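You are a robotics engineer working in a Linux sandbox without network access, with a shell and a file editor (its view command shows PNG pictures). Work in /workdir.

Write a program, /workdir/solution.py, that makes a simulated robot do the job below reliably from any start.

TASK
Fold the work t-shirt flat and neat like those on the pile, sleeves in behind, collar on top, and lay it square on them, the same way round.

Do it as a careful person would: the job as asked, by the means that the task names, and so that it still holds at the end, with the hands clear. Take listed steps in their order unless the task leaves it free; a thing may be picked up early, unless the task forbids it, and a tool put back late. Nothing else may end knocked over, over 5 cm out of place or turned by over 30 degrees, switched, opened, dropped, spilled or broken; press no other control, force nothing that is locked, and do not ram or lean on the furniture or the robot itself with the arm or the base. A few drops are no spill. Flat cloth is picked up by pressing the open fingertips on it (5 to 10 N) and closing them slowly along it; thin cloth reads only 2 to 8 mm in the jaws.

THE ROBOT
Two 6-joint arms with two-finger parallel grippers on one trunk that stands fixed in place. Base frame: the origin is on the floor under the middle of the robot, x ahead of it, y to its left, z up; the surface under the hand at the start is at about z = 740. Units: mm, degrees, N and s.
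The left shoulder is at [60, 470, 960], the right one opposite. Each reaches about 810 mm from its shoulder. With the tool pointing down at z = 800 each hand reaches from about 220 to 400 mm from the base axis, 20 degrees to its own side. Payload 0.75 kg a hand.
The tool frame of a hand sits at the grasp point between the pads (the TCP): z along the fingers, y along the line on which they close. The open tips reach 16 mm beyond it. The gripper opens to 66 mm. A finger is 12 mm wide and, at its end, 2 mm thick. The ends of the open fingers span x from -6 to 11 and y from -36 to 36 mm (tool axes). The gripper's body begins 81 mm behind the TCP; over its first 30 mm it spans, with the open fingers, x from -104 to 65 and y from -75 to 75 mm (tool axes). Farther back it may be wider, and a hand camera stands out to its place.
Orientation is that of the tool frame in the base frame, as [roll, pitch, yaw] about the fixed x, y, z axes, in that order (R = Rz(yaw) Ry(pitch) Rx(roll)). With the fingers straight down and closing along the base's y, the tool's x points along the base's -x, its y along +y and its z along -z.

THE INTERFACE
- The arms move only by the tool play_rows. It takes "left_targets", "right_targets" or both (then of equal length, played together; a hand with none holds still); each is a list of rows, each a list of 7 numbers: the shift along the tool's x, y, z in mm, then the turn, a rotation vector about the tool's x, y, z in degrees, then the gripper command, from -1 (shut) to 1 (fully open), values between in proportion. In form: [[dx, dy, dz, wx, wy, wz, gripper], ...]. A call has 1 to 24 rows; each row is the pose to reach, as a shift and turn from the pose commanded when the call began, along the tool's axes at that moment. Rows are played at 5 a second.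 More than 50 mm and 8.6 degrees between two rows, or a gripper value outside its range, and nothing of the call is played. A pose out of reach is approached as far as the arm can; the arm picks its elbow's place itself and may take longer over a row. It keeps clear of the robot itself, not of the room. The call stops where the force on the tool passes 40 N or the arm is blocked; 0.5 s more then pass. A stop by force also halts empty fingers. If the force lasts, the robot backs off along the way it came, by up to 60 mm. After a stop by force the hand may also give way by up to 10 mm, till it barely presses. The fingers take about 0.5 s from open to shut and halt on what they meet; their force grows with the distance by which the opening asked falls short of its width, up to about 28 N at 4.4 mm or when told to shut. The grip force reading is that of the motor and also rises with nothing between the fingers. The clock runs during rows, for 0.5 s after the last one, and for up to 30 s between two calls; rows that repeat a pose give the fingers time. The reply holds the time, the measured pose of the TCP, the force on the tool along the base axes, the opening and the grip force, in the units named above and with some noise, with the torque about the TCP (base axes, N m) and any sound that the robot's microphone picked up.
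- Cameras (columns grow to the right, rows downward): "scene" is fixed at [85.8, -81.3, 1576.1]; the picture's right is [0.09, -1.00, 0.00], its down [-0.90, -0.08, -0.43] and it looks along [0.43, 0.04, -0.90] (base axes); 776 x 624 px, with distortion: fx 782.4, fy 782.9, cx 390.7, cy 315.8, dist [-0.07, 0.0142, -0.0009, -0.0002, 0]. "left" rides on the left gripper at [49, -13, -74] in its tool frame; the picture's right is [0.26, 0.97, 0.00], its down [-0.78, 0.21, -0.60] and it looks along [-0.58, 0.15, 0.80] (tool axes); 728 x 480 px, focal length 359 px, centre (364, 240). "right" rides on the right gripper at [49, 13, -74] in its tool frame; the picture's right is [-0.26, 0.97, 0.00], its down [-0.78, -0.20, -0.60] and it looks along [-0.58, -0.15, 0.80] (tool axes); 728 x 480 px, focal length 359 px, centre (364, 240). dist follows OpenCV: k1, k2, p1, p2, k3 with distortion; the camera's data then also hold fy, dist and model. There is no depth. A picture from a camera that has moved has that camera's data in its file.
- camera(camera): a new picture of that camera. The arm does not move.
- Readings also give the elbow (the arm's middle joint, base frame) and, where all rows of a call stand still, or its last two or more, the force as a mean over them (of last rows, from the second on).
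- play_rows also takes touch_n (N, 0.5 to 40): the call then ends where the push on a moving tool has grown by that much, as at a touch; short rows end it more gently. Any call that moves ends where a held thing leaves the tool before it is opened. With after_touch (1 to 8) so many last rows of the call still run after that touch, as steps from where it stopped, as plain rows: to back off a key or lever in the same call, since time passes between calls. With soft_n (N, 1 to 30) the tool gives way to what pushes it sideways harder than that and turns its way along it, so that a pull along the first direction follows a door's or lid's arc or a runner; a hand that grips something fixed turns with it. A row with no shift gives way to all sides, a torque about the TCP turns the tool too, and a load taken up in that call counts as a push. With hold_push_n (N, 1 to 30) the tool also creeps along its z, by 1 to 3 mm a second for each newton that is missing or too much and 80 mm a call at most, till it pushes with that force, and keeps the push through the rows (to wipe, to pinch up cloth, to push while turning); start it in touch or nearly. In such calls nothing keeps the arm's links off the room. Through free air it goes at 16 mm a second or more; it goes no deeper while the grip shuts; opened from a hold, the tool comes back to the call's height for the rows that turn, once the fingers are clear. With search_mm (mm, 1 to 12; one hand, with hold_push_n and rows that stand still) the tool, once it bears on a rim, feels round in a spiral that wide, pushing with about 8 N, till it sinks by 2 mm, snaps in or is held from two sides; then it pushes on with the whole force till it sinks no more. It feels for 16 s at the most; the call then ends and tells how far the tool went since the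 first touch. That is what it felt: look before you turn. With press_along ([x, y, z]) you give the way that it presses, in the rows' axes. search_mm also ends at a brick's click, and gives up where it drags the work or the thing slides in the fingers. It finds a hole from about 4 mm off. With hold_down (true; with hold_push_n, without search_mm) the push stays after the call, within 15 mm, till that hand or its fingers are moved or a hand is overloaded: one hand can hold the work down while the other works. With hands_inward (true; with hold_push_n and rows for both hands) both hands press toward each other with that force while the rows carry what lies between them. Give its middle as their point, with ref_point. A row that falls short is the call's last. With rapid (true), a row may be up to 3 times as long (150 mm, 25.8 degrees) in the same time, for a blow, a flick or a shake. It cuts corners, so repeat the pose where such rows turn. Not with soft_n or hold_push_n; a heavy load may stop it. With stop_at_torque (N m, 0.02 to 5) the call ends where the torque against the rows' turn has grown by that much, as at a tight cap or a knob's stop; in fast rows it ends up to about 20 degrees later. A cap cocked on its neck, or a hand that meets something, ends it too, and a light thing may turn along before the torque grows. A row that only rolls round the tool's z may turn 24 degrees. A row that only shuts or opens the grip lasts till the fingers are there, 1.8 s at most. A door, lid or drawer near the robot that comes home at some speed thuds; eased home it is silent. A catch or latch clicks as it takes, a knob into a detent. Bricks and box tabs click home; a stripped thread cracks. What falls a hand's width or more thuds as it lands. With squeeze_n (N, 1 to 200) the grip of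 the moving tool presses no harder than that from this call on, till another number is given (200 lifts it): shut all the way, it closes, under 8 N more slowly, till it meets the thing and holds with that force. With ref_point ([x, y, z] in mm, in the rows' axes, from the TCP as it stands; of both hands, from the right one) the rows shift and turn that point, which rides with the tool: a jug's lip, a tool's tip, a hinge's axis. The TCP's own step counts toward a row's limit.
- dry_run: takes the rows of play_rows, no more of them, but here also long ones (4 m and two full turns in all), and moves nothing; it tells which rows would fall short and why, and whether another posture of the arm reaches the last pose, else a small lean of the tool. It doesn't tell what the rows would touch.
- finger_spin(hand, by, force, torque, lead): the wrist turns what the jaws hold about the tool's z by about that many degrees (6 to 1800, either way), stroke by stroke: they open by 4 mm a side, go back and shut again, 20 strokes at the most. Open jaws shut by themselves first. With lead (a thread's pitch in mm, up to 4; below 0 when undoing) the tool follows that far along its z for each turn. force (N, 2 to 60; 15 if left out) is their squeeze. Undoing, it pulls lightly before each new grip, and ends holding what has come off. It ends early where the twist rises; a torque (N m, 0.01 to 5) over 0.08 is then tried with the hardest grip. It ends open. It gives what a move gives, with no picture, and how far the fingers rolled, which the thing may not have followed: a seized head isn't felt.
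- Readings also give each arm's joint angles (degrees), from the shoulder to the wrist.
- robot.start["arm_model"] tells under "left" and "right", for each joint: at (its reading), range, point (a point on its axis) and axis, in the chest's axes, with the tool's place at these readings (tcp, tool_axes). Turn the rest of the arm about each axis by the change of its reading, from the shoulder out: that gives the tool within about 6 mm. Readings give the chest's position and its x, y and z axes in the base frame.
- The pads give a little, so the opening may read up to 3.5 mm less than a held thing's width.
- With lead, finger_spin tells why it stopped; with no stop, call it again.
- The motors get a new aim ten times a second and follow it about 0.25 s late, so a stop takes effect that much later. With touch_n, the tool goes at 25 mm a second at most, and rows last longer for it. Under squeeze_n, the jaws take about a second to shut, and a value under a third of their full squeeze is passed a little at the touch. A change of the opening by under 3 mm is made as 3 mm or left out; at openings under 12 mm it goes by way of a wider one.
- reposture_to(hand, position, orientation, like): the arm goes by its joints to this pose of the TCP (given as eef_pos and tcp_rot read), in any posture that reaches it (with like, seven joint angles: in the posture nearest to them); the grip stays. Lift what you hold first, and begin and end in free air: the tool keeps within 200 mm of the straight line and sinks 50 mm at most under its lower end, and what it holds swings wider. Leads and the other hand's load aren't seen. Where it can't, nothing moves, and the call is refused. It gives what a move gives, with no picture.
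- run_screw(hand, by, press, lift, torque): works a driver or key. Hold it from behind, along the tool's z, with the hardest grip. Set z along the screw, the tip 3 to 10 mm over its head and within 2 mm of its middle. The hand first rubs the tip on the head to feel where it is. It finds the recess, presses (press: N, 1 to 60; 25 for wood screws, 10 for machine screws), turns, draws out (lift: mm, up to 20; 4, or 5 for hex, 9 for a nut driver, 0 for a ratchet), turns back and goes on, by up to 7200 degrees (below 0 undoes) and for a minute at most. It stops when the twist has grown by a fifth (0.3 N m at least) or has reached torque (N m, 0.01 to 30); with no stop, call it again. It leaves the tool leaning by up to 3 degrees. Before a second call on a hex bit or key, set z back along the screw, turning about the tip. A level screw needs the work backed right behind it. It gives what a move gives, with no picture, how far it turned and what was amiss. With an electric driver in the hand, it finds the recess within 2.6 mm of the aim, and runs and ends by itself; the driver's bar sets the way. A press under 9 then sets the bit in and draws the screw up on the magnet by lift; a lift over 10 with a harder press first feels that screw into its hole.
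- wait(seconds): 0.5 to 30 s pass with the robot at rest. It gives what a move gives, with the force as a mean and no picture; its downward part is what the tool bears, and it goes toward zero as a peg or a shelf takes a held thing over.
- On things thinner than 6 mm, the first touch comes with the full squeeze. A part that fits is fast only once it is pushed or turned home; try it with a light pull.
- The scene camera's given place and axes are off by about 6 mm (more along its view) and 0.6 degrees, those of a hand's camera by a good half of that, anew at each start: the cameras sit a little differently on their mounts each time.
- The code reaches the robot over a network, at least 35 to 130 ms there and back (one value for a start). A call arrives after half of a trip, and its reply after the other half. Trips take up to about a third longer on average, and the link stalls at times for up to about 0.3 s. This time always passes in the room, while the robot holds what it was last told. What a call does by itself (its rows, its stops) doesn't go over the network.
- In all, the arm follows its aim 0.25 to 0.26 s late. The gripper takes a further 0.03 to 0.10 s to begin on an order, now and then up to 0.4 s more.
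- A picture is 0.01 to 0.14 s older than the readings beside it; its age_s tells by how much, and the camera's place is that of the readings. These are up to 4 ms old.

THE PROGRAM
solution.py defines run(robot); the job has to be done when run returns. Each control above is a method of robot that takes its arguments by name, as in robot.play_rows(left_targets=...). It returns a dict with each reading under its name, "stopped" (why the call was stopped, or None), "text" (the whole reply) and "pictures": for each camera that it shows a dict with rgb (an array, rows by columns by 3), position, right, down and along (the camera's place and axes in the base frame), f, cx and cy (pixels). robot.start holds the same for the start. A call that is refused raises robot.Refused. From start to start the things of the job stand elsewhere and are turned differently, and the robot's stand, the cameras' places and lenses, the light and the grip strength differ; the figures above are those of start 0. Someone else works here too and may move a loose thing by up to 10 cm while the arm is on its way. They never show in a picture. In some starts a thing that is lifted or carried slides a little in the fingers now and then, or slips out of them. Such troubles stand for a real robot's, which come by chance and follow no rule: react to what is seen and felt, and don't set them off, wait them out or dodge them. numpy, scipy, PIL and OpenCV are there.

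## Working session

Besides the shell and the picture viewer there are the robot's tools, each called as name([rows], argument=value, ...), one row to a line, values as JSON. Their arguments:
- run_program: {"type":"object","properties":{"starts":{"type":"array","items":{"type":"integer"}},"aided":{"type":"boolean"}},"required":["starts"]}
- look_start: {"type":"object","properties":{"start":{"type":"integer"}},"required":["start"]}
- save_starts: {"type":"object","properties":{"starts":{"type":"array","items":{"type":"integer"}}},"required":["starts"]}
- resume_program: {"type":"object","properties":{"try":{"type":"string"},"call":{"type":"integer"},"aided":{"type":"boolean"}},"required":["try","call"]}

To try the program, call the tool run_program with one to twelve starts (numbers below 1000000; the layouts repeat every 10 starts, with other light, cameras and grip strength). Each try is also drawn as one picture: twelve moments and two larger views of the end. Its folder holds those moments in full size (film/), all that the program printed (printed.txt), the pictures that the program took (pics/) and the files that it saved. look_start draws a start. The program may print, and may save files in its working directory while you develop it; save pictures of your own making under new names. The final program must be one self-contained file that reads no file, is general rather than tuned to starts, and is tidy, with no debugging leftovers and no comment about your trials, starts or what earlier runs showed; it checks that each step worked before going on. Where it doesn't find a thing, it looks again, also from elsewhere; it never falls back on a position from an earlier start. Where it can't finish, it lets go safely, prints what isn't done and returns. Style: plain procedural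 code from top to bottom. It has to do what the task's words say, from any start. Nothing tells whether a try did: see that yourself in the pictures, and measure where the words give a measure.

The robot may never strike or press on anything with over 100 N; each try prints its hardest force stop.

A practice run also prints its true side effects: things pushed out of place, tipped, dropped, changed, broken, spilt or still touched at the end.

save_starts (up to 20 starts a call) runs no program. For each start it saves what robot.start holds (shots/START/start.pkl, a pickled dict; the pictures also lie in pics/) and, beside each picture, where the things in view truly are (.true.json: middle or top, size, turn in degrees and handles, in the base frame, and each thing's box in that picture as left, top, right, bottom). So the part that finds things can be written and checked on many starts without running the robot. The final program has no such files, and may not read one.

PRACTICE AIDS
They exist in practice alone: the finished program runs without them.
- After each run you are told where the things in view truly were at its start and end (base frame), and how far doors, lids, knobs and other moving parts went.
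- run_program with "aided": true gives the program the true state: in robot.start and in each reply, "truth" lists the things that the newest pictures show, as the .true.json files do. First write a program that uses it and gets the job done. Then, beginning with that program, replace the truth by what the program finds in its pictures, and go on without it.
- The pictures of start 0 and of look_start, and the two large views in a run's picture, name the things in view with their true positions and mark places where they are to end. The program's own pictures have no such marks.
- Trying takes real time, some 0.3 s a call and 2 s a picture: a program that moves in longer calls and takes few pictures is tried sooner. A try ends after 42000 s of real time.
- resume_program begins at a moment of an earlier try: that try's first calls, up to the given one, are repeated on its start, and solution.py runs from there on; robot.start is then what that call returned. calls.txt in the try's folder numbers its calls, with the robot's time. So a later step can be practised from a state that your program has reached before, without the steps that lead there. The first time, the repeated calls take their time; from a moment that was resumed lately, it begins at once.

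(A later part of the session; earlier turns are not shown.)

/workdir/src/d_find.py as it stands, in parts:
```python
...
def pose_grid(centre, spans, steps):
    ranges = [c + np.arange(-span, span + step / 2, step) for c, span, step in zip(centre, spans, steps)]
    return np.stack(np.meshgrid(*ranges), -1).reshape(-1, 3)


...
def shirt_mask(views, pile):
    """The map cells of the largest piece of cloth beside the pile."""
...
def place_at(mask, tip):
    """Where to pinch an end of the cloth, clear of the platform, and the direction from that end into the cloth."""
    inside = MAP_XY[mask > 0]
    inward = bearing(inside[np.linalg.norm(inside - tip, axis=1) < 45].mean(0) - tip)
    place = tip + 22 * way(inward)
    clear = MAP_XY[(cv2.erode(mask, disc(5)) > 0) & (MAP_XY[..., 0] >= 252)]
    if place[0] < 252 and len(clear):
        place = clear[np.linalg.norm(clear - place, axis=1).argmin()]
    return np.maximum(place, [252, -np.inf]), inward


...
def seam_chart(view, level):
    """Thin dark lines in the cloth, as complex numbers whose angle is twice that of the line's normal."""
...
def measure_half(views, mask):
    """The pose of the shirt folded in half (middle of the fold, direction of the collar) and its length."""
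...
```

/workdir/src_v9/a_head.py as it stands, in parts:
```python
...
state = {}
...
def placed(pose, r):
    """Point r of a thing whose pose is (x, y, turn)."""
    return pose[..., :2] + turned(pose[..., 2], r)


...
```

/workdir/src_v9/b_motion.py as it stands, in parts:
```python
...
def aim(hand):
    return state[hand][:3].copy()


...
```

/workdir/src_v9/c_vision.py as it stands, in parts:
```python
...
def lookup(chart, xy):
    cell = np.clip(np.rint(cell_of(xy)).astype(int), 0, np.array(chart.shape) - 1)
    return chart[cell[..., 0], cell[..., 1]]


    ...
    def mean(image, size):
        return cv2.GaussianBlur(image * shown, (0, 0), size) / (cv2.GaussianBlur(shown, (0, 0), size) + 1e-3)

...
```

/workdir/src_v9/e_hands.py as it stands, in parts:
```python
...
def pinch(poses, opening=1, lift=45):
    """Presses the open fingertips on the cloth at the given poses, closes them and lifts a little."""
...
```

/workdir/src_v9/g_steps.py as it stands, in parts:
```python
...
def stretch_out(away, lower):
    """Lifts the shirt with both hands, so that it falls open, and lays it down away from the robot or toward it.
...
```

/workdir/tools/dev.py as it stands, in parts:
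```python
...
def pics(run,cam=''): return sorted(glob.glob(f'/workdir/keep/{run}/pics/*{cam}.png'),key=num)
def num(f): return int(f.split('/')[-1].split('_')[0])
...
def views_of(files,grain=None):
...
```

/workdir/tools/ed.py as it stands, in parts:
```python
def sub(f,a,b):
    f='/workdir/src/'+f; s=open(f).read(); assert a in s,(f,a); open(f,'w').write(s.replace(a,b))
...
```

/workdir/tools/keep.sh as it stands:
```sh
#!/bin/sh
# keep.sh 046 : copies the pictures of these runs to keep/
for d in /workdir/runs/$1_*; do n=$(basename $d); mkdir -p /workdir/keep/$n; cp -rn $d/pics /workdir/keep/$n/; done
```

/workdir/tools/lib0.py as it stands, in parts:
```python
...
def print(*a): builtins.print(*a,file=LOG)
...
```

run_program(starts=[164,165,166,167,168,169,170,171], aided=true)

```text
start 164: the program crashed; ended at 782 s after 439 calls; force stops 0; side effects: ts pile was pushed out of place; ts tee is still touched; picture: runs/064_start164/film.png
truly, at the start (base frame, mm): work t-shirt middle [444.0, 129.0, 782.0], its own corners (two of the hem, then the upper outer ends) [[434.0, 192.0, 742.0], [358.0, 159.0, 741.0], [460.0, 59.0, 741.0], [382.0, 270.0, 741.0]], the middle of its top edge [471.0, 125.0, 748.0], 13% lying open; folded work shirt middle [452.0, -245.0, 769.0], turned -80.0 degrees; folded work shirt middle [457.0, -244.0, 749.0], turned -82.0 degrees
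truly, at the end (base frame, mm): work t-shirt middle [471.0, 260.0, 751.0], its own corners (two of the hem, then the upper outer ends) [[619.0, -100.0, 766.0], [323.0, 93.0, 742.0], [510.0, 578.0, 744.0], [263.0, 177.0, 741.0]], the middle of its top edge [409.0, 507.0, 742.0], 48% lying open; folded work shirt middle [444.0, -366.0, 769.0], turned -106.0 degrees; folded work shirt middle [449.0, -365.0, 749.0], turned -105.0 degrees
Traceback (most recent call last):
  File "solution.py", line 1346, in run
    _run(robot)
    ~~~~^^^^^^^
  File "solution.py", line 1280, in run
    step()
    ~~~~^^
  File "solution.py", line 1232, in fold_shirt
    sleeve = fold_in_half(remedy)
  File "solution.py", line 1331, in fold_in_half
    out = _fold_in_half(remedy)
  File "solution.py", line 1218, in fold_in_half
    fold_across(find_fold(see_shirt()[1]) if remedy == 'smooth' else spread_out(away=remedy != 'spread'))
                                                                     ~~~~~~~~~~^^^^^^^^^^^^^^^^^^^^^^^^^
  File "solution.py", line 1052, in spread_out
    pinch(poses, opening=0.4)
    ~~~~~^^^^^^^^^^^^^^^^^^^^
  File "solution.py", line 747, in pinch
    move(**{hand: [goal(p + [0, 0, 150], lean=lean), goal(), goal()] for hand, (p, _, lean) in poses.items()})
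    ~~~~^^^^^^^^^^^^^^^^^^^^^^^^^^^^^^^^^^^^^^^^^^^^^^^^^^^^^^^^^^^^^^^^^^^^^^^^^^^^^^^^^^^^^^^^^^^^^^^^^^^^^^
  File "solution.py", line 226, in move
    played = play({hand: rows[hand][:24] for hand in rows}, rapid)
  File "solution.py", line 1337, in play
    if state['reply']['time'] > 780 + state.get('free_run', 0): raise RuntimeError('practice ends: time')
                                                                ^^^^^^^^^^^^^^^^^^^^^^^^^^^^^^^^^^^^^^^^^
RuntimeError: practice ends: time

start 165: the program crashed; ended at 781 s after 458 calls; force stops 0; side effects: ts tee is still touched; picture: runs/064_start165/film.png
truly, at the start (base frame, mm): work t-shirt middle [418.0, -7.0, 782.0], its own corners (two of the hem, then the upper outer ends) [[408.0, 55.0, 742.0], [332.0, 23.0, 741.0], [435.0, -77.0, 741.0], [355.0, 133.0, 741.0]], the middle of its top edge [445.0, -11.0, 748.0], 13% lying open; folded work shirt middle [385.0, -465.0, 769.0], turned -87.0 degrees; folded work shirt middle [390.0, -471.0, 749.0], turned -90.0 degrees
truly, at the end (base frame, mm): work t-shirt middle [425.0, 65.0, 754.0], its own corners (two of the hem, then the upper outer ends) [[676.0, -199.0, 742.0], [703.0, 249.0, 744.0], [248.0, 394.0, 757.0], [261.0, -154.0, 799.0]], the middle of its top edge [355.0, 65.0, 742.0], 64% lying open; folded work shirt middle [385.0, -465.0, 769.0], turned -87.0 degrees; folded work shirt middle [390.0, -471.0, 749.0], turned -90.0 degrees
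Traceback (most recent call last):
  File "solution.py", line 1346, in run
    _run(robot)
    ~~~~^^^^^^^
  File "solution.py", line 1280, in run
    step()
    ~~~~^^
  File "solution.py", line 1232, in fold_shirt
    sleeve = fold_in_half(remedy)
  File "solution.py", line 1331, in fold_in_half
    out = _fold_in_half(remedy)
  File "solution.py", line 1218, in fold_in_half
    fold_across(find_fold(see_shirt()[1]) if remedy == 'smooth' else spread_out(away=remedy != 'spread'))
                                                                     ~~~~~~~~~~^^^^^^^^^^^^^^^^^^^^^^^^^
  File "solution.py", line 1052, in spread_out
    pinch(poses, opening=0.4)
    ~~~~~^^^^^^^^^^^^^^^^^^^^
  File "solution.py", line 754, in pinch
    move(**ways)
    ~~~~^^^^^^^^
  File "solution.py", line 226, in move
    played = play({hand: rows[hand][:24] for hand in rows}, rapid)
  File "solution.py", line 1337, in play
    if state['reply']['time'] > 780 + state.get('free_run', 0): raise RuntimeError('practice ends: time')
                                                                ^^^^^^^^^^^^^^^^^^^^^^^^^^^^^^^^^^^^^^^^^
RuntimeError: practice ends: time

start 166: the program crashed; ended at 747 s after 443 calls; force stops 0; side effects: ts pile was pushed out of place; picture: runs/064_start166/film.png
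truly, at the start (base frame, mm): work t-shirt middle [414.0, -26.0, 782.0], its own corners (two of the hem, then the upper outer ends) [[418.0, 37.0, 742.0], [336.0, 22.0, 741.0], [415.0, -99.0, 741.0], [384.0, 124.0, 741.0]], the middle of its top edge [440.0, -36.0, 746.0], 13% lying open; folded work shirt middle [403.0, -433.0, 769.0], turned -98.0 degrees; folded work shirt middle [407.0, -444.0, 749.0], turned -101.0 degrees
truly, at the end (base frame, mm): work t-shirt middle [446.0, -304.0, 790.0], its own corners (two of the hem, then the upper outer ends) [[575.0, -405.0, 781.0], [506.0, -423.0, 781.0], [533.0, -324.0, 781.0], [429.0, -343.0, 788.0]], the middle of its top edge [546.0, -462.0, 781.0], 29% lying open
Traceback (most recent call last):
  File "solution.py", line 1346, in run
    _run(robot)
    ~~~~^^^^^^^
  File "solution.py", line 1280, in run
    step()
    ~~~~^^
  File "solution.py", line 1340, in put_pile_back
    def put_pile_back(): raise RuntimeError('practice ends: packet laid')
                         ^^^^^^^^^^^^^^^^^^^^^^^^^^^^^^^^^^^^^^^^^^^^^^^^
RuntimeError: practice ends: packet laid

start 167: the program crashed; ended at 779 s after 460 calls; force stops 0; side effects: ts pile was pushed out of place; picture: runs/064_start167/film.png
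truly, at the start (base frame, mm): work t-shirt middle [376.0, 81.0, 782.0], its own corners (two of the hem, then the upper outer ends) [[364.0, 143.0, 742.0], [289.0, 108.0, 741.0], [395.0, 11.0, 741.0], [310.0, 219.0, 741.0]], the middle of its top edge [404.0, 78.0, 748.0], 13% lying open; folded work shirt middle [405.0, -367.0, 769.0], turned -103.0 degrees; folded work shirt middle [407.0, -373.0, 749.0], turned -105.0 degrees
truly, at the end (base frame, mm): work t-shirt middle [461.0, -290.0, 791.0], its own corners (two of the hem, then the upper outer ends) [[588.0, -356.0, 781.0], [565.0, -428.0, 781.0], [525.0, -266.0, 786.0], [479.0, -301.0, 803.0]], the middle of its top edge [598.0, -406.0, 781.0], 28% lying open
Traceback (most recent call last):
  File "solution.py", line 1346, in run
    _run(robot)
    ~~~~^^^^^^^
  File "solution.py", line 1280, in run
    step()
    ~~~~^^
  File "solution.py", line 1340, in put_pile_back
    def put_pile_back(): raise RuntimeError('practice ends: packet laid')
                         ^^^^^^^^^^^^^^^^^^^^^^^^^^^^^^^^^^^^^^^^^^^^^^^^
RuntimeError: practice ends: packet laid

start 168: the program crashed; ended at 540 s after 322 calls; force stops 0; side effects: ts pile was pushed out of place; picture: runs/064_start168/film.png
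truly, at the start (base frame, mm): work t-shirt middle [394.0, -4.0, 782.0], its own corners (two of the hem, then the upper outer ends) [[388.0, 59.0, 742.0], [310.0, 31.0, 741.0], [407.0, -75.0, 741.0], [340.0, 140.0, 741.0]], the middle of its top edge [421.0, -9.0, 748.0], 13% lying open; folded work shirt middle [411.0, -416.0, 769.0], turned -78.0 degrees; folded work shirt middle [416.0, -417.0, 749.0], turned -81.0 degrees
truly, at the end (base frame, mm): work t-shirt middle [430.0, -298.0, 790.0], its own corners (two of the hem, then the upper outer ends) [[567.0, -384.0, 781.0], [519.0, -429.0, 781.0], [496.0, -290.0, 780.0], [414.0, -335.0, 788.0]], the middle of its top edge [546.0, -432.0, 783.0], 28% lying open
Traceback (most recent call last):
  File "solution.py", line 1346, in run
    _run(robot)
    ~~~~^^^^^^^
  File "solution.py", line 1280, in run
    step()
    ~~~~^^
  File "solution.py", line 1340, in put_pile_back
    def put_pile_back(): raise RuntimeError('practice ends: packet laid')
                         ^^^^^^^^^^^^^^^^^^^^^^^^^^^^^^^^^^^^^^^^^^^^^^^^
RuntimeError: practice ends: packet laid

start 169: the program crashed; ended at 544 s after 321 calls; force stops 0; side effects: ts pile was pushed out of place; picture: runs/064_start169/film.png
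truly, at the start (base frame, mm): work t-shirt middle [478.0, 14.0, 782.0], its own corners (two of the hem, then the upper outer ends) [[463.0, 75.0, 742.0], [390.0, 38.0, 741.0], [499.0, -55.0, 741.0], [406.0, 150.0, 741.0]], the middle of its top edge [505.0, 12.0, 748.0], 13% lying open; folded work shirt middle [455.0, -424.0, 769.0], turned -100.0 degrees; folded work shirt middle [458.0, -433.0, 749.0], turned -103.0 degrees
truly, at the end (base frame, mm): work t-shirt middle [462.0, -296.0, 791.0], its own corners (two of the hem, then the upper outer ends) [[586.0, -391.0, 781.0], [535.0, -414.0, 781.0], [556.0, -299.0, 780.0], [453.0, -325.0, 794.0]], the middle of its top edge [535.0, -466.0, 781.0], 27% lying open
Traceback (most recent call last):
  File "solution.py", line 1346, in run
    _run(robot)
    ~~~~^^^^^^^
  File "solution.py", line 1280, in run
    step()
    ~~~~^^
  File "solution.py", line 1340, in put_pile_back
    def put_pile_back(): raise RuntimeError('practice ends: packet laid')
                         ^^^^^^^^^^^^^^^^^^^^^^^^^^^^^^^^^^^^^^^^^^^^^^^^
RuntimeError: practice ends: packet laid

start 170: the program crashed; ended at 661 s after 383 calls; force stops 1, the hardest at 48 N; side effects: ts pile was pushed out of place; picture: runs/064_start170/film.png
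truly, at the start (base frame, mm): work t-shirt middle [479.0, -78.0, 782.0], its own corners (two of the hem, then the upper outer ends) [[448.0, -24.0, 742.0], [388.0, -80.0, 741.0], [519.0, -139.0, 741.0], [373.0, 32.0, 741.0]], the middle of its top edge [506.0, -73.0, 748.0], 13% lying open; folded work shirt middle [501.0, -427.0, 769.0], turned -69.0 degrees; folded work shirt middle [505.0, -438.0, 749.0], turned -71.0 degrees
truly, at the end (base frame, mm): work t-shirt middle [437.0, -297.0, 790.0], its own corners (two of the hem, then the upper outer ends) [[571.0, -404.0, 781.0], [504.0, -437.0, 781.0], [524.0, -304.0, 780.0], [422.0, -350.0, 788.0]], the middle of its top edge [517.0, -453.0, 784.0], 27% lying open
Traceback (most recent call last):
  File "solution.py", line 1346, in run
    _run(robot)
    ~~~~^^^^^^^
  File "solution.py", line 1280, in run
    step()
    ~~~~^^
  File "solution.py", line 1340, in put_pile_back
    def put_pile_back(): raise RuntimeError('practice ends: packet laid')
                         ^^^^^^^^^^^^^^^^^^^^^^^^^^^^^^^^^^^^^^^^^^^^^^^^
RuntimeError: practice ends: packet laid

start 171: the program crashed; ended at 716 s after 426 calls; force stops 0; side effects: ts pile was pushed out of place; picture: runs/064_start171/film.png
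truly, at the start (base frame, mm): work t-shirt middle [374.0, 172.0, 782.0], its own corners (two of the hem, then the upper outer ends) [[331.0, 218.0, 742.0], [286.0, 149.0, 741.0], [427.0, 123.0, 741.0], [245.0, 254.0, 741.0]], the middle of its top edge [399.0, 183.0, 748.0], 13% lying open; folded work shirt middle [399.0, -268.0, 769.0], turned -80.0 degrees; folded work shirt middle [404.0, -267.0, 749.0], turned -83.0 degrees
truly, at the end (base frame, mm): work t-shirt middle [426.0, -294.0, 790.0], its own corners (two of the hem, then the upper outer ends) [[564.0, -376.0, 781.0], [506.0, -400.0, 781.0], [498.0, -264.0, 780.0], [458.0, -349.0, 789.0]], the middle of its top edge [538.0, -435.0, 781.0], 28% lying open
Traceback (most recent call last):
  File "solution.py", line 1346, in run
    _run(robot)
    ~~~~^^^^^^^
  File "solution.py", line 1280, in run
    step()
    ~~~~^^
  File "solution.py", line 1340, in put_pile_back
    def put_pile_back(): raise RuntimeError('practice ends: packet laid')
                         ^^^^^^^^^^^^^^^^^^^^^^^^^^^^^^^^^^^^^^^^^^^^^^^^
RuntimeError: practice ends: packet laid
```

```bash
cd /workdir; cp final_063.py solution.py; tools/keep.sh 064; for r in runs/064*; do echo "== $r"; grep -E "^===|^TROUBLE|^half|^STOP|^rope|^VERDICT|^collar " $r/log.txt | sed -E 's/^rope (T|F)[a-z]* ([0-9]*)[.0-9]* (.*)/\1\2(\3)/' | cut -c1-170 | tr '\n' '|' | sed 's/|===/\n  ===/g'; echo; done; cat tools/seq.py
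```

```text
== runs/064_start164
=== ROUND heap 3.0|T677(3.8 4.2)|F651(3.2 4.2)
  === FORCED TURN 127.9|T610(4.2 8.0)|F521(4.2 7.4)|T649(2.9 7.0)|F545(3.8 7.0)|T643(3.8 6.4)|F554(5.1 6.4)|TROUBLE ('the shirt is not folded straight across', 'spread', 'afresh')
  === ROUND spread 392.0|F539(3.8 3.8)|collar [ 250.   232.  -181.5] 0.16|TROUBLE ('the front of the collar does not show', 'turn')
  === ROUND turn 473.7|F526(4.8 3.8)|F458(2.9 3.5)|T665(2.6 3.5)|F521(3.5 3.5)|F681(3.2 3.5)|T524(3.2 3.5)|F595(2.9 3.5)|TROUBLE ('the shirt did not fall open', 'other end')
  === ROUND other end 709.9|T692(3.8 7.0)|
== runs/064_start165
=== ROUND heap 3.1|T649(3.9 4.2)|F641(3.3 3.9)|T645(3.6 3.3)|F552(5.4 3.3)
  === FORCED TURN 166.5|TROUBLE ('the shirt does not lie at full length', 'other end')
  === ROUND other end 210.2|T680(6.0 7.5)|F646(3.0 5.1)|F630(6.6 4.5)|T555(3.0 4.5)|F625(3.6 4.5)|T584(3.6 4.5)|F644(3.6 4.5)|TROUBLE ('the shirt did not fall open', 'other end')
  === ROUND other end 468.7|T664(3.3 7.5)|F674(5.7 6.9)|F547(3.6 6.6)|collar [ 254.  208. -180.] 0.2|TROUBLE ('the front of the collar does not show', 'turn')
  === ROUND turn 638.3|F540(6.9 4.8)|T658(3.0 8.7)|F498(3.6 8.4)|
== runs/064_start166
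=== ROUND heap 3.0|T663(3.6 2.6)|F665(4.6 2.6)
  === FORCED TURN 102.2|T652(3.0 2.0)|F616(2.3 1.7)|F582(3.0 1.7)|T657(3.3 1.7)|F553(4.3 1.7)|T674(3.6 1.7)|F565(4.3 1.7)|collar [ 248.   198.  -176.9] 0.18|TROUBLE ('the front of the collar does not show', 'turn')
  === ROUND turn 385.2|F562(3.3 4.0)|T609(2.6 7.9)|F504(4.3 7.6)|collar [ 213.   216.  -180.8] 0.34|half [ 213.   216.  -180.8] length 403.66 skew -1.82|TROUBLE ('the cross fold is not where it belongs', 'spread', 'spread', 'afresh')
  === ROUND spread 559.5|F529(4.6 6.9)|collar [ 253.   208.  -179.2] 0.37|half [ 253.   208.  -179.2] length 360.91 skew -0.02
  === HALF OK 629.9|collar [ 253.   208.  -179.2] 0.38|half [ 253.   208.  -179.2] length 361.01 skew 0.01|VERDICT [-185.1 -141.5] [182.5 144.4] [367.6 285.8]|collar on pile 0.3|
== runs/064_start167
=== ROUND heap 3.0|T618(4.2 3.2)|F652(3.2 3.2)|T589(3.2 2.9)|F605(4.2 2.9)|F642(3.5 2.9)
  === FORCED TURN 191.2|T599(6.7 7.7)|F495(3.2 7.4)|TROUBLE ('the collar does not lie free', 'spread', 'spread', 'afresh')
  === ROUND spread 345.4|F550(3.8 4.2)|collar [ 244.   236.  -183.2] 0.13|TROUBLE ('the front of the collar does not show', 'turn')
  === ROUND turn 426.0|F550(3.5 3.5)|T650(3.5 3.5)|F542(4.2 3.5)|T581(4.2 10.2)|F509(3.8 9.6)|collar [ 249.   235.  -179.2] 0.3|half [ 249.   235.  -179.2] length 355.86 skew -0.41
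  === HALF OK 649.1|collar [ 249.   235.  -179.2] 0.3|half [ 249.   235.  -179.2] length 355.83 skew -0.38|VERDICT [-174.9 -133.4] [174.6 144.1] [349.5 277.5]|collar on pile 0.28|
== runs/064_start168
=== ROUND heap 3.0|T679(4.0 2.4)|F667(3.6 2.4)
  === FORCED TURN 103.2|T653(3.2 7.6)|F563(8.0 5.2)|collar [ 262.   206.  -178.5] 0.15|TROUBLE ('the front of the collar does not show', 'turn')
  === ROUND turn 240.9|F533(7.2 4.0)|T682(4.4 6.4)|F552(4.4 6.4)|collar [ 261.   216.  -179.2] 0.31|half [ 261.   216.  -179.2] length 345.5 skew 1.12
  === HALF OK 406.5|collar [ 261.   216.  -179.2] 0.31|half [ 261.   216.  -179.2] length 345.63 skew 1.12|VERDICT [-176.4 -145.3] [170.9 143.2] [347.3 288.5]|collar on pile 0.43|
== runs/064_start169
=== ROUND heap 3.0|T640(3.4 3.8)|F644(3.2 3.8)
  === FORCED TURN 102.2|T607(1.1 7.4)|F508(3.6 7.0)|collar [ 253.   208.  -179.2] 0.16|TROUBLE ('the front of the collar does not show', 'turn')
  === ROUND turn 239.1|F530(7.4 4.2)|T632(4.6 4.2)|F540(6.7 4.0)|collar [ 249.   199.  -176.3] 0.33|half [ 249.   199.  -176.3] length 363.36 skew 3.4
  === HALF OK 405.9|STOP None ["right hand out of reach, approached as far as the arm can: row 8 (row 8: the arm can't take that pose from this posture; short by 6.0 mm and 2.0 degrees)"]|collar [ 249.   199.  -176.3] 0.35|half [ 249.   199.  -176.3] length 363.42 skew 3.39|VERDICT [-181.4 -138.5] [181.5 142.2] [362.9 280.6]|collar on pile 0.3|
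== runs/064_start170
=== ROUND heap 3.0|T671(4.6 3.0)|F658(3.6 3.0)
  === FORCED TURN 113.3|STOP stopped in row 5 (left hand): the force on the tool passed its limit at 48 N (the readings are from after the stop) (hand on the robot's body); the commanded pose is|T677(4.3 2.6)|F551(6.9 2.3)|collar [ 228.   193.  -174.1] 0.17|TROUBLE ('the front of the collar does not show', 'turn')
  === ROUND turn 257.2|F539(3.3 4.3)|T618(2.6 5.0)|F540(4.6 5.0)|collar [ 188.   209.  -178.5] 0.37|half [ 188.   209.  -178.5] length 409.26 skew 1.82|TROUBLE ('the cross fold is not where it belongs', 'spread', 'spread', 'afresh')
  === ROUND spread 438.1|F566(3.6 4.0)|collar [ 256.   218.  -181.5] 0.33|half [ 256.   218.  -181.5] length 349.17 skew 0.48
  === HALF OK 508.7|collar [ 256.   218.  -181.5] 0.33|half [ 256.   218.  -181.5] length 349.22 skew 0.47|VERDICT [-179.7 -140.2] [172.6 134.8] [352.2 275.1]|collar on pile 0.35|
== runs/064_start171
=== ROUND heap 3.0|T655(3.6 2.9)|F642(4.4 2.3)
  === FORCED TURN 125.7|T634(3.8 7.8)|F526(3.4 7.3)|collar [ 243.   245.  -183.8] 0.14|TROUBLE ('the front of the collar does not show', 'turn')
  === ROUND turn 261.5|F531(7.3 6.3)|T586(3.6 8.0)|F483(4.8 7.6)|T612(3.6 6.7)|F503(5.9 6.7)|TROUBLE ('the collar does not lie free', 'spread', 'spread', 'afresh')
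  === ROUND spread 495.5|F545(3.6 3.1)|collar [ 260.   228.  -181.5] 0.3|half [ 260.   228.  -181.5] length 356.34 skew -0.72
  === HALF OK 565.1|collar [ 260.   228.  -181.5] 0.3|half [ 260.   228.  -181.5] length 356.4 skew -0.7|VERDICT [-191.8 -140.5] [178.3 143.9] [370.1 284.5]|collar on pile 0.35|
# seq.py cols runs... : top views of each look at the shirt
exec(open('/workdir/tools/dev.py').read())
from multiprocessing import Pool
def one(run):
    g=last_grain(run); ims=[]; last=None
    for n,F,t,P in shirt_looks(run)[1:]:
        if t and last and np.abs(np.array(t['own_corners'])-last['own_corners']).max()<8: continue
        last=t
        im=photo(views_of(F,g)); mark(im,t)
        for p in P: cv2.drawMarker(im,px(p[:2]),(255,0,255),cv2.MARKER_CROSS,12,2)
        ims.append(label(im[100:410,120:580].copy(),run[9:]+f" #{n}"))
    return ims
c=int(sys.argv[1]); f=min(1,1900/460/c); grid([cv2.resize(i,None,fx=f,fy=f,interpolation=cv2.INTER_AREA) for i in sum(Pool(2).map(one,sys.argv[2:]),[])],c)
```

```bash
cd /workdir && grep -n -B14 -A8 "^STOP" runs/064_start170/log.txt | cut -c1-260; echo; for r in runs/064*; do grep -B6 -A1 "^pinch left" $r/log.txt | grep -E "^ #.* l \[ ?2[0-6]" | awk -v r=$r '{print r, $0}' | cut -c14-140 | grep -E "w [0-9]\.[0-9] "; done
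```

```text
116-pile [ 491.5 -428.5   20.4] 0.81
117- #74 t119.2 l [ 390  470 1290  165   30    0] err [ 3  4 -3] F [4 0 5] w 65.7 0.1
118- #75 picture left
119- #76 t123.5 l [253 465 956 -70  -4  11] err [ 1 -1  2] F [0 1 1] w 65.7 0.1
120- #77 t124.9 l [253 465 906 -70  -4  11] err [ 2 -2  2] F [1 0 2] w 65.7 0.1
121- #78 picture left
122-reading error left [ 3.4 -1.6 -0. ] [ 0.8  1.8 -2.6]
123- #79 t126.7 l [250 467 791 -67  -2  11] err [ 3 -4  2] F [1 1 3] w 65.7 0.1
124- #80 t128.2 l [246 470 756 -67  -2  11] err [ 5 -7  2] F [ 1 -1  3] w 65.7 0.0
125- #81 t129.0 l [246 470 753 -67  -2  11] err [ 5 -6  3] F [ 0 -3 20] w 66.0 0.4
126- #82 t129.8 l [246 470 756 -67  -2  11] err [ 4 -6  0] F [2 0 5] w 65.3 0.1
127- #83 t130.7 l [246 470 753 -67  -2  11] err [ 5 -6  3] F [ 0  0 13] w 65.7 1.1
128-pinch left miss [ 1.3 -2.7  0.4]
129- #84 t132.3 l [247 469 753 -67  -2  11] err [-4 -8  2] F [ 1 -2  9] w 16.8 6.5
130:STOP stopped in row 5 (left hand): the force on the tool passed its limit at 48 N (the readings are from after the stop) (hand on the robot's body); the commanded pose is now the measured one []
131- #85 t134.8 l [247 469 757 -67  -2  11] err [-3  1 -1] F [-2  0  0] w 3.6 26.6
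132- #86 t135.6 l [247 469 802 -67  -2  11] err [-4  2 -3] F [-2 -1 -3] w 3.6 25.5
133- #87 t140.1 l [ 335  640 1480  -30   64   34] err [-1  6 -9] F [ 0 -1 -9] w 3.6 26.4
134- #88 t145.3 l [320 -40 790 -60   0   0] err [ 7 11 -9] F [-5  9  0] w 3.3 26.3
135- #89 t147.2 l [320 -40 910 -60   0   0] err [  5   8 -26] F [ 0  0 -3] w 65.7 0.0
136- #90 t150.6 l [ 380  260 1320  135   33  -22] err [ 1 -2 -6] F [-3  2 -6] w 65.7 0.0
137- #90 t150.6 r [ 400 -420 1330 -160   38    6] err [-1 -2 -2] F [3 0 5] w 66.0 0.1
138- #91 picture scene

t164  #60 t105.1 l [262 449 760 -51  -9  12] err [ 3 -3  0] F [1 0 2] w 3.2 33.1
t164  #84 t144.9 l [245 460 757 -64  -7  14] err [ 6 -4  3] F [-3 -1 20] w 8.0 5.0
t164  #150 t267.2 l [253 306 753 -51  -7  12] err [ 3 -5  6] F [-4  0 15] w 6.4 6.0
t164  #184 t329.8 l [255 320 752 -51  -8  11] err [ 6 -5  7] F [-2  1 21] w 5.4 33.1
t164  #331 t584.4 l [260 281 753 -51  -7  12] err [ 8 -2  6] F [0 2 8] w 5.8 5.9
t164  #383 t680.1 l [251 370 755 -51  -8  12] err [ 5 -5  4] F [-2 -2 15] w 6.4 5.9
t164  #411 t727.8 l [248 488 758 -64  -8  13] err [ 5 -3  2] F [-3  2  8] w 3.8 32.8
t165  #53 t82.9 l [263 438 756 -41 -10   7] err [ 4 -5  3] F [ 0  2 13] w 6.6 2.6
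t165  #87 t143.9 l [260 322 758 -41 -11   8] err [ 3 -3  6] F [-1  3 12] w 6.6 12.0
t165  #111 t183.0 l [269 430 757 -66  -6  10] err [ 4 -5  2] F [1 0 8] w 8.1 16.9
t165  #222 t378.0 l [259 416 757 -41 -10   8] err [ 3 -4  2] F [-1  1  4] w 6.0 2.8
t165  #257 t439.6 l [258 438 757 -41 -10   7] err [ 4 -5  2] F [-1 -1  9] w 6.9 2.4
t165  #285 t486.1 l [256 485 755 -62  -6  10] err [ 3 -5  3] F [-4  0 24] w 8.7 8.0
t165  #410 t694.6 l [260 402 754 -32 -12   6] err [  4 -10   5] F [-4 -4 24] w 7.8 15.7
t166  #53 t80.7 l [268 470 755 -45  -8   8] err [ 2 -5  3] F [-3  2 20] w 5.0 6.3
t166  #79 t120.4 l [247 446 755 -69  -4  10] err [ 6 -5  2] F [ 2  1 11] w 4.3 5.4
t166  #163 t267.3 l [246 310 757 -45  -8   7] err [ 2 -4  4] F [-1  1  8] w 4.6 9.3
t166  #196 t325.1 l [252 332 755 -45  -8   8] err [ 1 -7  5] F [-4 -1 13] w 4.3 29.9
t166  #269 t440.6 l [243 418 755 -61  -6  10] err [ 2 -6  3] F [-1 -1 11] w 5.0 18.6
t167  #83 t138.3 l [253 385 754 -41 -10   5] err [ 4 -4  5] F [ 0  2 14] w 4.2 27.2
t167  #134 t227.2 l [254 440 756 -48  -8   6] err [ 2 -5  3] F [ 0  0 14] w 5.1 18.1
t167  #299 t501.2 l [251 300 754 -42 -10   5] err [ 6 -3  6] F [ 0  3 14] w 8.0 5.4
t167  #324 t540.7 l [252 402 757 -58  -6   7] err [ 2 -5  4] F [-3 -1 18] w 7.4 18.3
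t167  #357 t598.4 l [265 268 755 -42 -11   5] err [ 7 -2  5] F [1 2 7] w 3.8 24.0
t168  #79 t121.2 l [260 472 756 -55  -8  11] err [ 7 -4  2] F [ 1  1 13] w 4.4 33.6
t168  #185 t296.7 l [253 400 755 -80  -3  13] err [-1 -5  2] F [-5 -2 10] w 5.2 32.9
t168  #219 t355.2 l [269 330 755 -43 -10  10] err [ 6 -3  5] F [ 2  2 10] w 7.6 4.1
t169  #51 t80.1 l [261 441 756 -45 -10   8] err [ 5 -5  3] F [ 0  2 10] w 3.2 28.8
t169  #76 t119.9 l [252 456 754 -52  -9   9] err [ 8 -3  4] F [ 2  2 16] w 5.3 28.6
t169  #109 t178.5 l [268 269 753 -45 -10   8] err [ 7 -3  7] F [ 1  2 14] w 5.5 4.2
t169  #182 t294.8 l [248 373 752 -54  -9   9] err [ 4 -4  6] F [-3  2 20] w 6.3 17.2
t170  #57 t89.9 l [262 457 755 -42  -7   8] err [ 4 -6  2] F [ 1  0 11] w 5.9 4.0
t170  #190 t315.3 l [248 390 757 -46  -6   8] err [ 0 -1  3] F [-4 -1 20] w 8.6 6.0
t171  #27 t42.1 l [259 251 754  11 -12  -2] err [ 3 -2  5] F [-2  1 11] w 5.0 3.6
t171  #62 t103.1 l [259 437 758 -42 -11   6] err [4 1 3] F [0 2 8] w 4.6 5.0
t171  #87 t143.2 l [247 457 754 -71  -7  12] err [2 1 4] F [-4  1 20] w 5.5 23.6
t171  #120 t201.1 l [267 293 756 -43 -12   7] err [9 2 5] F [ 2  2 13] w 5.2 5.0
t171  #193 t317.9 l [245 398 757 -71  -7  13] err [4 0 2] F [-3 -1 12] w 6.5 26.2
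```

```bash
cd /workdir && cat tools/dev.py | head -30; python3 tools/seq.py 8 064_start164 064_start165
```

```text
import glob,json,os,re,time,sys
for f in sorted(glob.glob('/workdir/src/[a-y]_*.py')): exec(compile(open(f).read(),f,'exec'))
np.set_printoptions(suppress=True,linewidth=200,precision=1)
def picture(f):
    f=f.replace('.png',''); c=json.load(open(f+'.json')); c['rgb']=cv2.imread(f+'.png')[...,::-1].copy(); return c
def pics(run,cam=''): return sorted(glob.glob(f'/workdir/keep/{run}/pics/*{cam}.png'),key=num)
def num(f): return int(f.split('/')[-1].split('_')[0])
def grid(ims,cols):
    h=max(i.shape[0] for i in ims); w=max(i.shape[1] for i in ims)
    ims=[np.pad(i if i.ndim==3 else np.dstack([i]*3),((0,h-i.shape[0]),(0,w-i.shape[1]),(0,0))) for i in ims]; ims+=[0*ims[0]]*(-len(ims)%cols)
    cv2.imwrite('/workdir/pics/m.png',np.vstack([np.hstack(ims[i:i+cols]) for i in range(0,len(ims),cols)]))
def views_of(files,grain=None):
    state.setdefault('change',{h:np.zeros(6) for h in HANDS})
    out=[]; state['grain']=np.zeros(MAP_XY.shape[:2],np.float32) if grain is None else grain
    class R:
        def camera(s,camera): return {'pictures':{camera:picture(f)}}
    state['robot']=R()
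    for f in files:
        v=take_view(f[:-4].split('_')[-1])
        if v is not None: v['file']=f; out.append(v)
    return out
def trace_picture(*a): pass
def photo(views,z=745):
    out=np.zeros(MAP_XY.shape[:2]+(3,),np.uint8); have=np.zeros(MAP_XY.shape[:2],bool)
    for v in views:
        im=cv2.imread(v['file']); k=sample(v,np.abs(v['kind']),MAP_XY,z); k=cv2.morphologyEx((k>.5).astype(np.uint8),cv2.MORPH_CLOSE,disc(3))>0
        b=v['kind']>0; g=130/np.median(im[...,0][b]) if b.any() else 1
        t=np.clip(sample(v,im,MAP_XY,z)*g,0,255).astype(np.uint8); m=(k&~have)|(~have&(out.sum(2)==0)); out[m]=t[m]; have|=k
    return out
def px(p): return tuple(int(round(x)) for x in cell_of(p)[::-1])
```

View /workdir/pics/m.png

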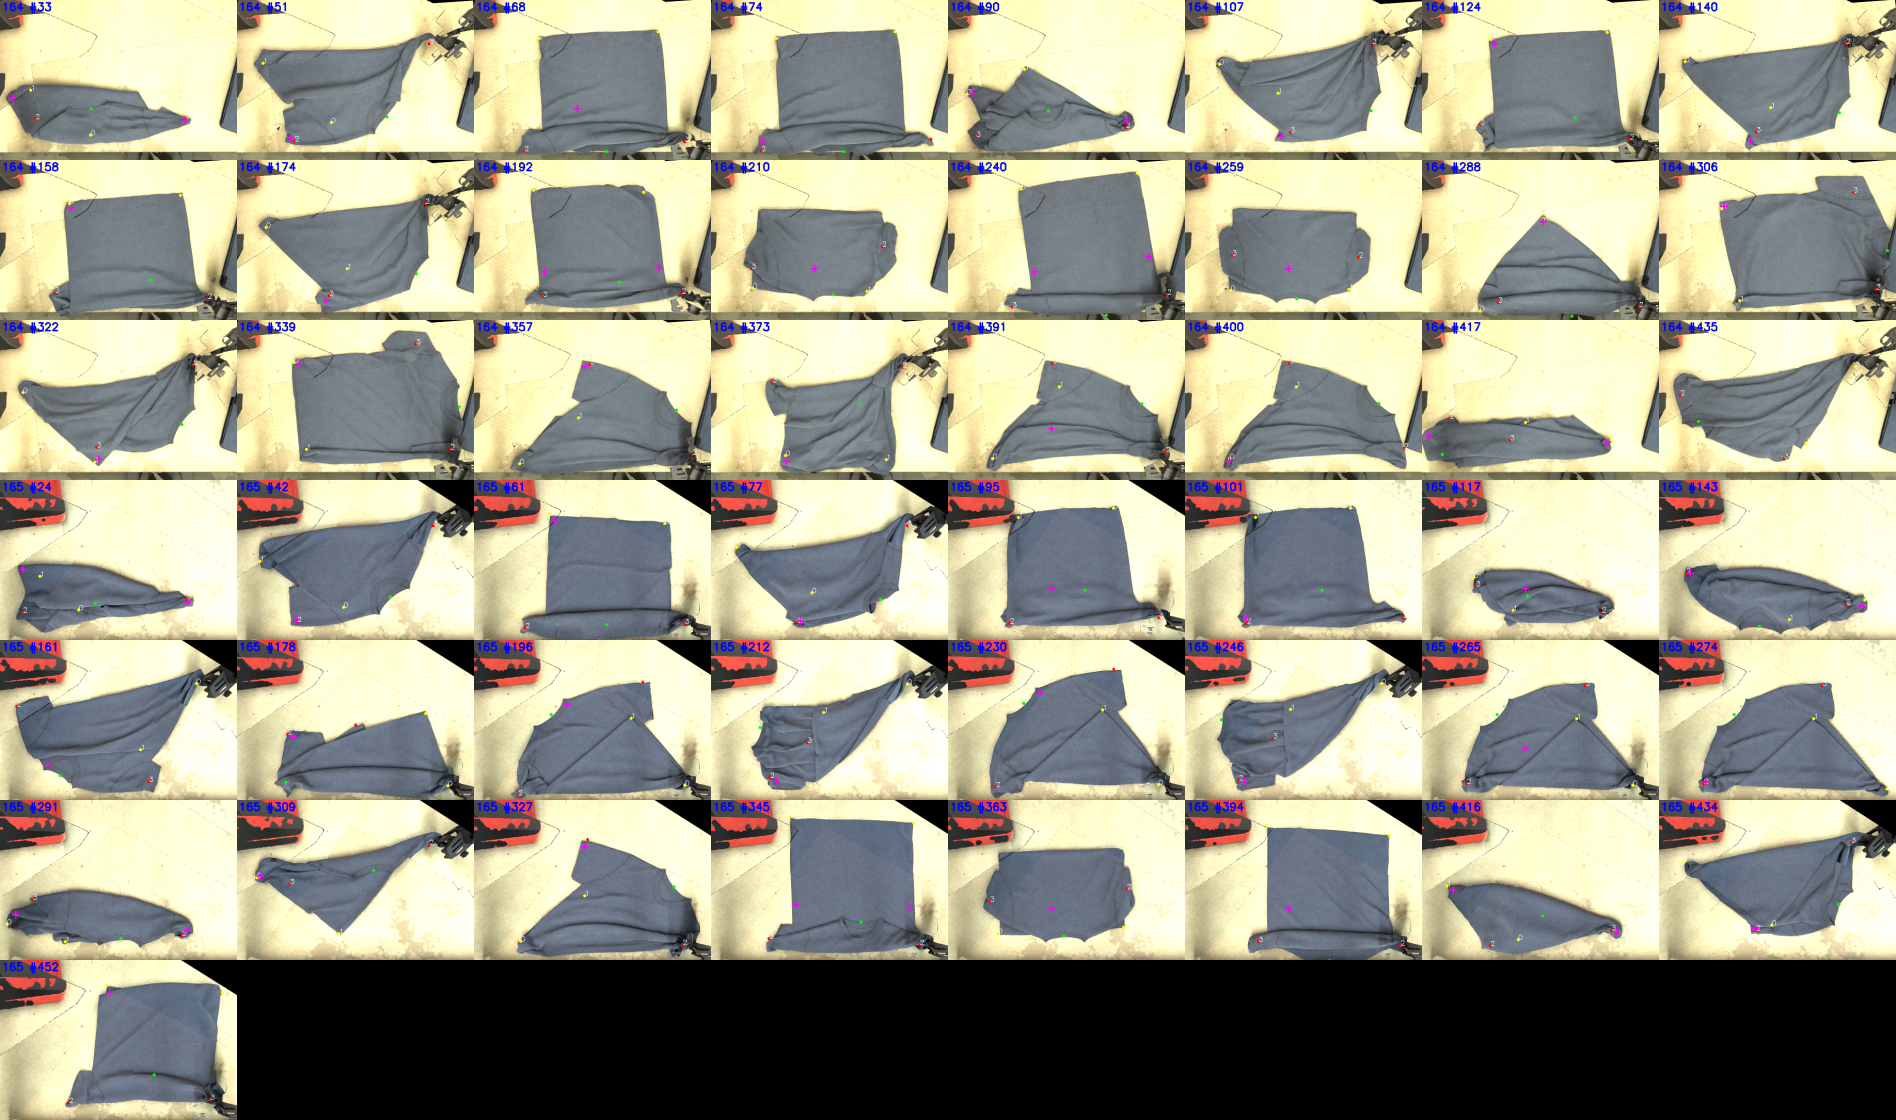

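```bash
cd /workdir && python3 - <<'E'
exec(open('/workdir/tools/ed.py').read())
sub('d_find.py','''    """Where to pinch an end of the cloth, clear of the platform, and the direction from that end into the cloth."""''','''    """Where to pinch an end of the cloth and the heading from that end into it, both clear of the platform."""''')
sub('d_find.py',"""    return np.maximum(place, [252, -np.inf]), inward
""","""    return np.maximum(place, [252, -np.inf]), inward if place[0] > 275 else np.clip(inward, -42, 42)
""")
sub('g_steps.py',"""        pinch(poses, opening=0.4)
        stretch_out(away, lower)
""","""        pinch(poses, opening=0.4)
        at_other_cuff = 'right' not in poses and np.linalg.norm(aim('left') - aim('right')) < 565
        away = away and not at_other_cuff
        stretch_out(away, lower)
""")
E
cat > /tmp/c.py <<'E'
exec(open('/workdir/tools/dev.py').read())
from multiprocessing import Pool
def sc(seams,poses,depths):
    t = np.radians(np.linspace(-78, 78, 25)); out=[]
    for depth in depths:
        arcs = [np.stack([-(depth + band) * np.cos(t) ** 1.1, (73 + band) * np.sin(t)], -1) for band in (0, 20)]
        normals = np.angle(np.concatenate([np.gradient(arc, axis=0) @ [1j, -1] for arc in arcs]))
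        found = lookup(seams, placed(poses[:, None], np.concatenate(arcs)))
        out.append((found * np.exp(-2j * (normals + np.radians(poses[:, 2:])))).real.mean(1).max())
    return out
def one(run):
    global note
    F=pics(run); N={num(f):f for f in F if num(f)}; cam=lambda n:N.get(n,'_x.png')[:-4].split('_')[-1]
    S=[n for n in N if cam(n)=='scene' and cam(n+2)=='right' and cam(n+4)=='left' and n+3 not in N][2:]
    if '163' in run: S=[96,340,586,926,1083,1308]
    if '148' in run: S=[98,275,817,901]
    if '121' in run: S=S[:2]
    views_of([N[n] for n in N if n<=4]+[N[n] for n in N if cam(n)=='scene' and n<=110]); g=state['grain']; out=[]
    for a in S:
        V=views_of([N[n] for n in (a,a+1,a+2,a+4)],g); L=[]; note=lambda *a:L.append(a)
        try: measure_half(V,shirt_mask(V,np.array([440,-230,0.])))
        except Trouble: pass
        c=[l for l in L if l[0]=='collar']
        if c and 180<c[0][1][0]<290:
            near=c[0][1]+pose_grid((0,0,0),(8,8,6),(4,4,3)); ds=(4,11,18,25,32,39,46,53,60,67,74,81)
            s=np.max([sc(seam_chart(v,745),near,ds) for v in V],0); out.append((round(float(c[0][2]),3),run,a,(100*s).round().astype(int).tolist()))
    return out
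for r in sorted(sum(Pool(2).map(one,sys.argv[1:]),[]))[:48]: print(*r)
E
timeout 560 python3 /tmp/c.py $(cd runs; ls -d 059* 06*)
```

```text
0.098 064_start169 201 [3, 2, 3, 3, 2, 6, 6, 7, 6, 3, 5, 10]
0.102 064_start170 210 [10, 9, 11, 11, 9, 5, 6, 7, 7, 6, 10, 10]
0.116 064_start166 103 [14, 13, 17, 16, 13, 11, 12, 10, 11, 10, 11, 11]
0.133 064_start167 275 [21, 19, 18, 19, 16, 13, 10, 7, 6, 9, 7, 8]
0.137 063_start163 340 [16, 23, 22, 20, 18, 14, 13, 8, 7, 7, 6, 7]
0.139 064_start167 285 [22, 20, 19, 17, 15, 14, 7, 5, 5, 5, 5, 6]
0.141 064_start171 171 [25, 26, 22, 18, 17, 14, 14, 6, 7, 8, 7, 5]
0.147 064_start166 265 [16, 24, 23, 18, 20, 15, 14, 10, 7, 6, 6, 6]
0.148 064_start168 165 [24, 23, 21, 22, 18, 15, 10, 8, 7, 4, 4, 3]
0.155 063_start163 926 [17, 22, 22, 19, 18, 16, 14, 7, 8, 7, 5, 4]
0.158 064_start168 176 [23, 23, 21, 21, 18, 16, 10, 8, 6, 6, 4, 3]
0.16 064_start165 411 [18, 17, 16, 20, 20, 16, 11, 9, 8, 9, 8, 8]
0.16 064_start170 227 [23, 24, 22, 21, 18, 16, 15, 11, 9, 9, 8, 8]
0.161 063_start163 586 [12, 26, 21, 18, 17, 16, 15, 8, 6, 5, 7, 6]
0.162 064_start171 182 [26, 27, 23, 19, 18, 16, 14, 6, 7, 7, 5, 7]
0.164 064_start164 292 [20, 22, 18, 22, 18, 16, 10, 7, 7, 6, 6, 5]
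0.165 064_start169 161 [15, 21, 20, 21, 21, 16, 16, 7, 8, 8, 7, 6]
0.165 064_start170 182 [18, 22, 20, 19, 18, 17, 12, 7, 6, 5, 4, 4]
0.166 062_start148 817 [11, 26, 23, 19, 20, 17, 14, 9, 8, 8, 8, 8]
0.166 064_start170 171 [19, 23, 21, 19, 19, 17, 14, 6, 6, 4, 4, 4]
0.17 064_start164 302 [20, 22, 18, 22, 19, 17, 12, 7, 7, 6, 5, 5]
0.177 064_start169 172 [14, 22, 20, 23, 22, 18, 16, 9, 8, 7, 6, 6]
0.178 064_start166 255 [17, 25, 23, 18, 20, 18, 17, 11, 6, 5, 8, 7]
0.18 063_start163 1083 [18, 27, 28, 23, 20, 18, 15, 12, 8, 7, 7, 5]
0.181 063_start163 1308 [20, 25, 22, 22, 20, 18, 15, 11, 9, 9, 7, 6]
0.187 064_start165 401 [19, 19, 18, 22, 22, 19, 13, 11, 8, 7, 7, 6]
0.2 064_start168 104 [16, 19, 20, 17, 16, 14, 13, 13, 13, 13, 17, 20]
0.21 062_start151 175 [24, 28, 28, 26, 23, 18, 17, 18, 21, 21, 16, 13]
0.216 064_start166 292 [7, 10, 24, 21, 19, 22, 19, 17, 11, 6, 5, 5]
0.224 064_start167 148 [16, 15, 15, 16, 20, 22, 19, 15, 17, 11, 4, 4]
0.236 064_start164 91 [18, 24, 26, 25, 28, 24, 23, 17, 10, 13, 12, 10]
0.238 061_start143 159 [11, 11, 11, 22, 22, 19, 16, 10, 16, 18, 20, 24]
0.247 062_start151 279 [12, 13, 12, 18, 20, 20, 18, 18, 16, 19, 24, 25]
0.251 062_start149 95 [14, 15, 14, 17, 19, 17, 14, 15, 15, 22, 25, 24]
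0.257 062_start153 179 [11, 11, 11, 16, 15, 13, 14, 13, 23, 26, 25, 23]
0.26 061_start143 97 [12, 12, 12, 20, 19, 17, 12, 12, 17, 20, 22, 26]
0.26 062_start151 217 [13, 13, 11, 19, 21, 18, 16, 14, 15, 17, 26, 25]
0.262 062_start149 137 [15, 15, 16, 18, 19, 18, 15, 13, 13, 24, 26, 25]
0.276 062_start153 151 [14, 12, 11, 17, 14, 14, 13, 19, 28, 26, 25, 20]
0.282 059_start123 126 [11, 13, 12, 21, 22, 16, 13, 18, 18, 22, 25, 28]
0.296 059_start123 97 [12, 10, 11, 20, 19, 16, 12, 16, 17, 26, 25, 30]
0.296 064_start167 453 [11, 13, 12, 17, 18, 16, 14, 18, 20, 24, 30, 27]
0.298 064_start171 371 [20, 20, 17, 19, 21, 21, 18, 17, 23, 24, 30, 27]
0.3 064_start171 421 [18, 20, 18, 20, 21, 21, 18, 18, 22, 24, 30, 28]
0.302 064_start167 417 [12, 14, 13, 18, 20, 17, 14, 17, 20, 24, 30, 28]
0.312 064_start168 315 [17, 14, 13, 18, 18, 13, 13, 14, 19, 27, 28, 31]
0.313 064_start168 278 [15, 13, 13, 18, 18, 13, 12, 14, 19, 28, 29, 31]
0.315 059_start122 179 [10, 13, 11, 16, 20, 17, 16, 21, 20, 24, 30, 31]
```

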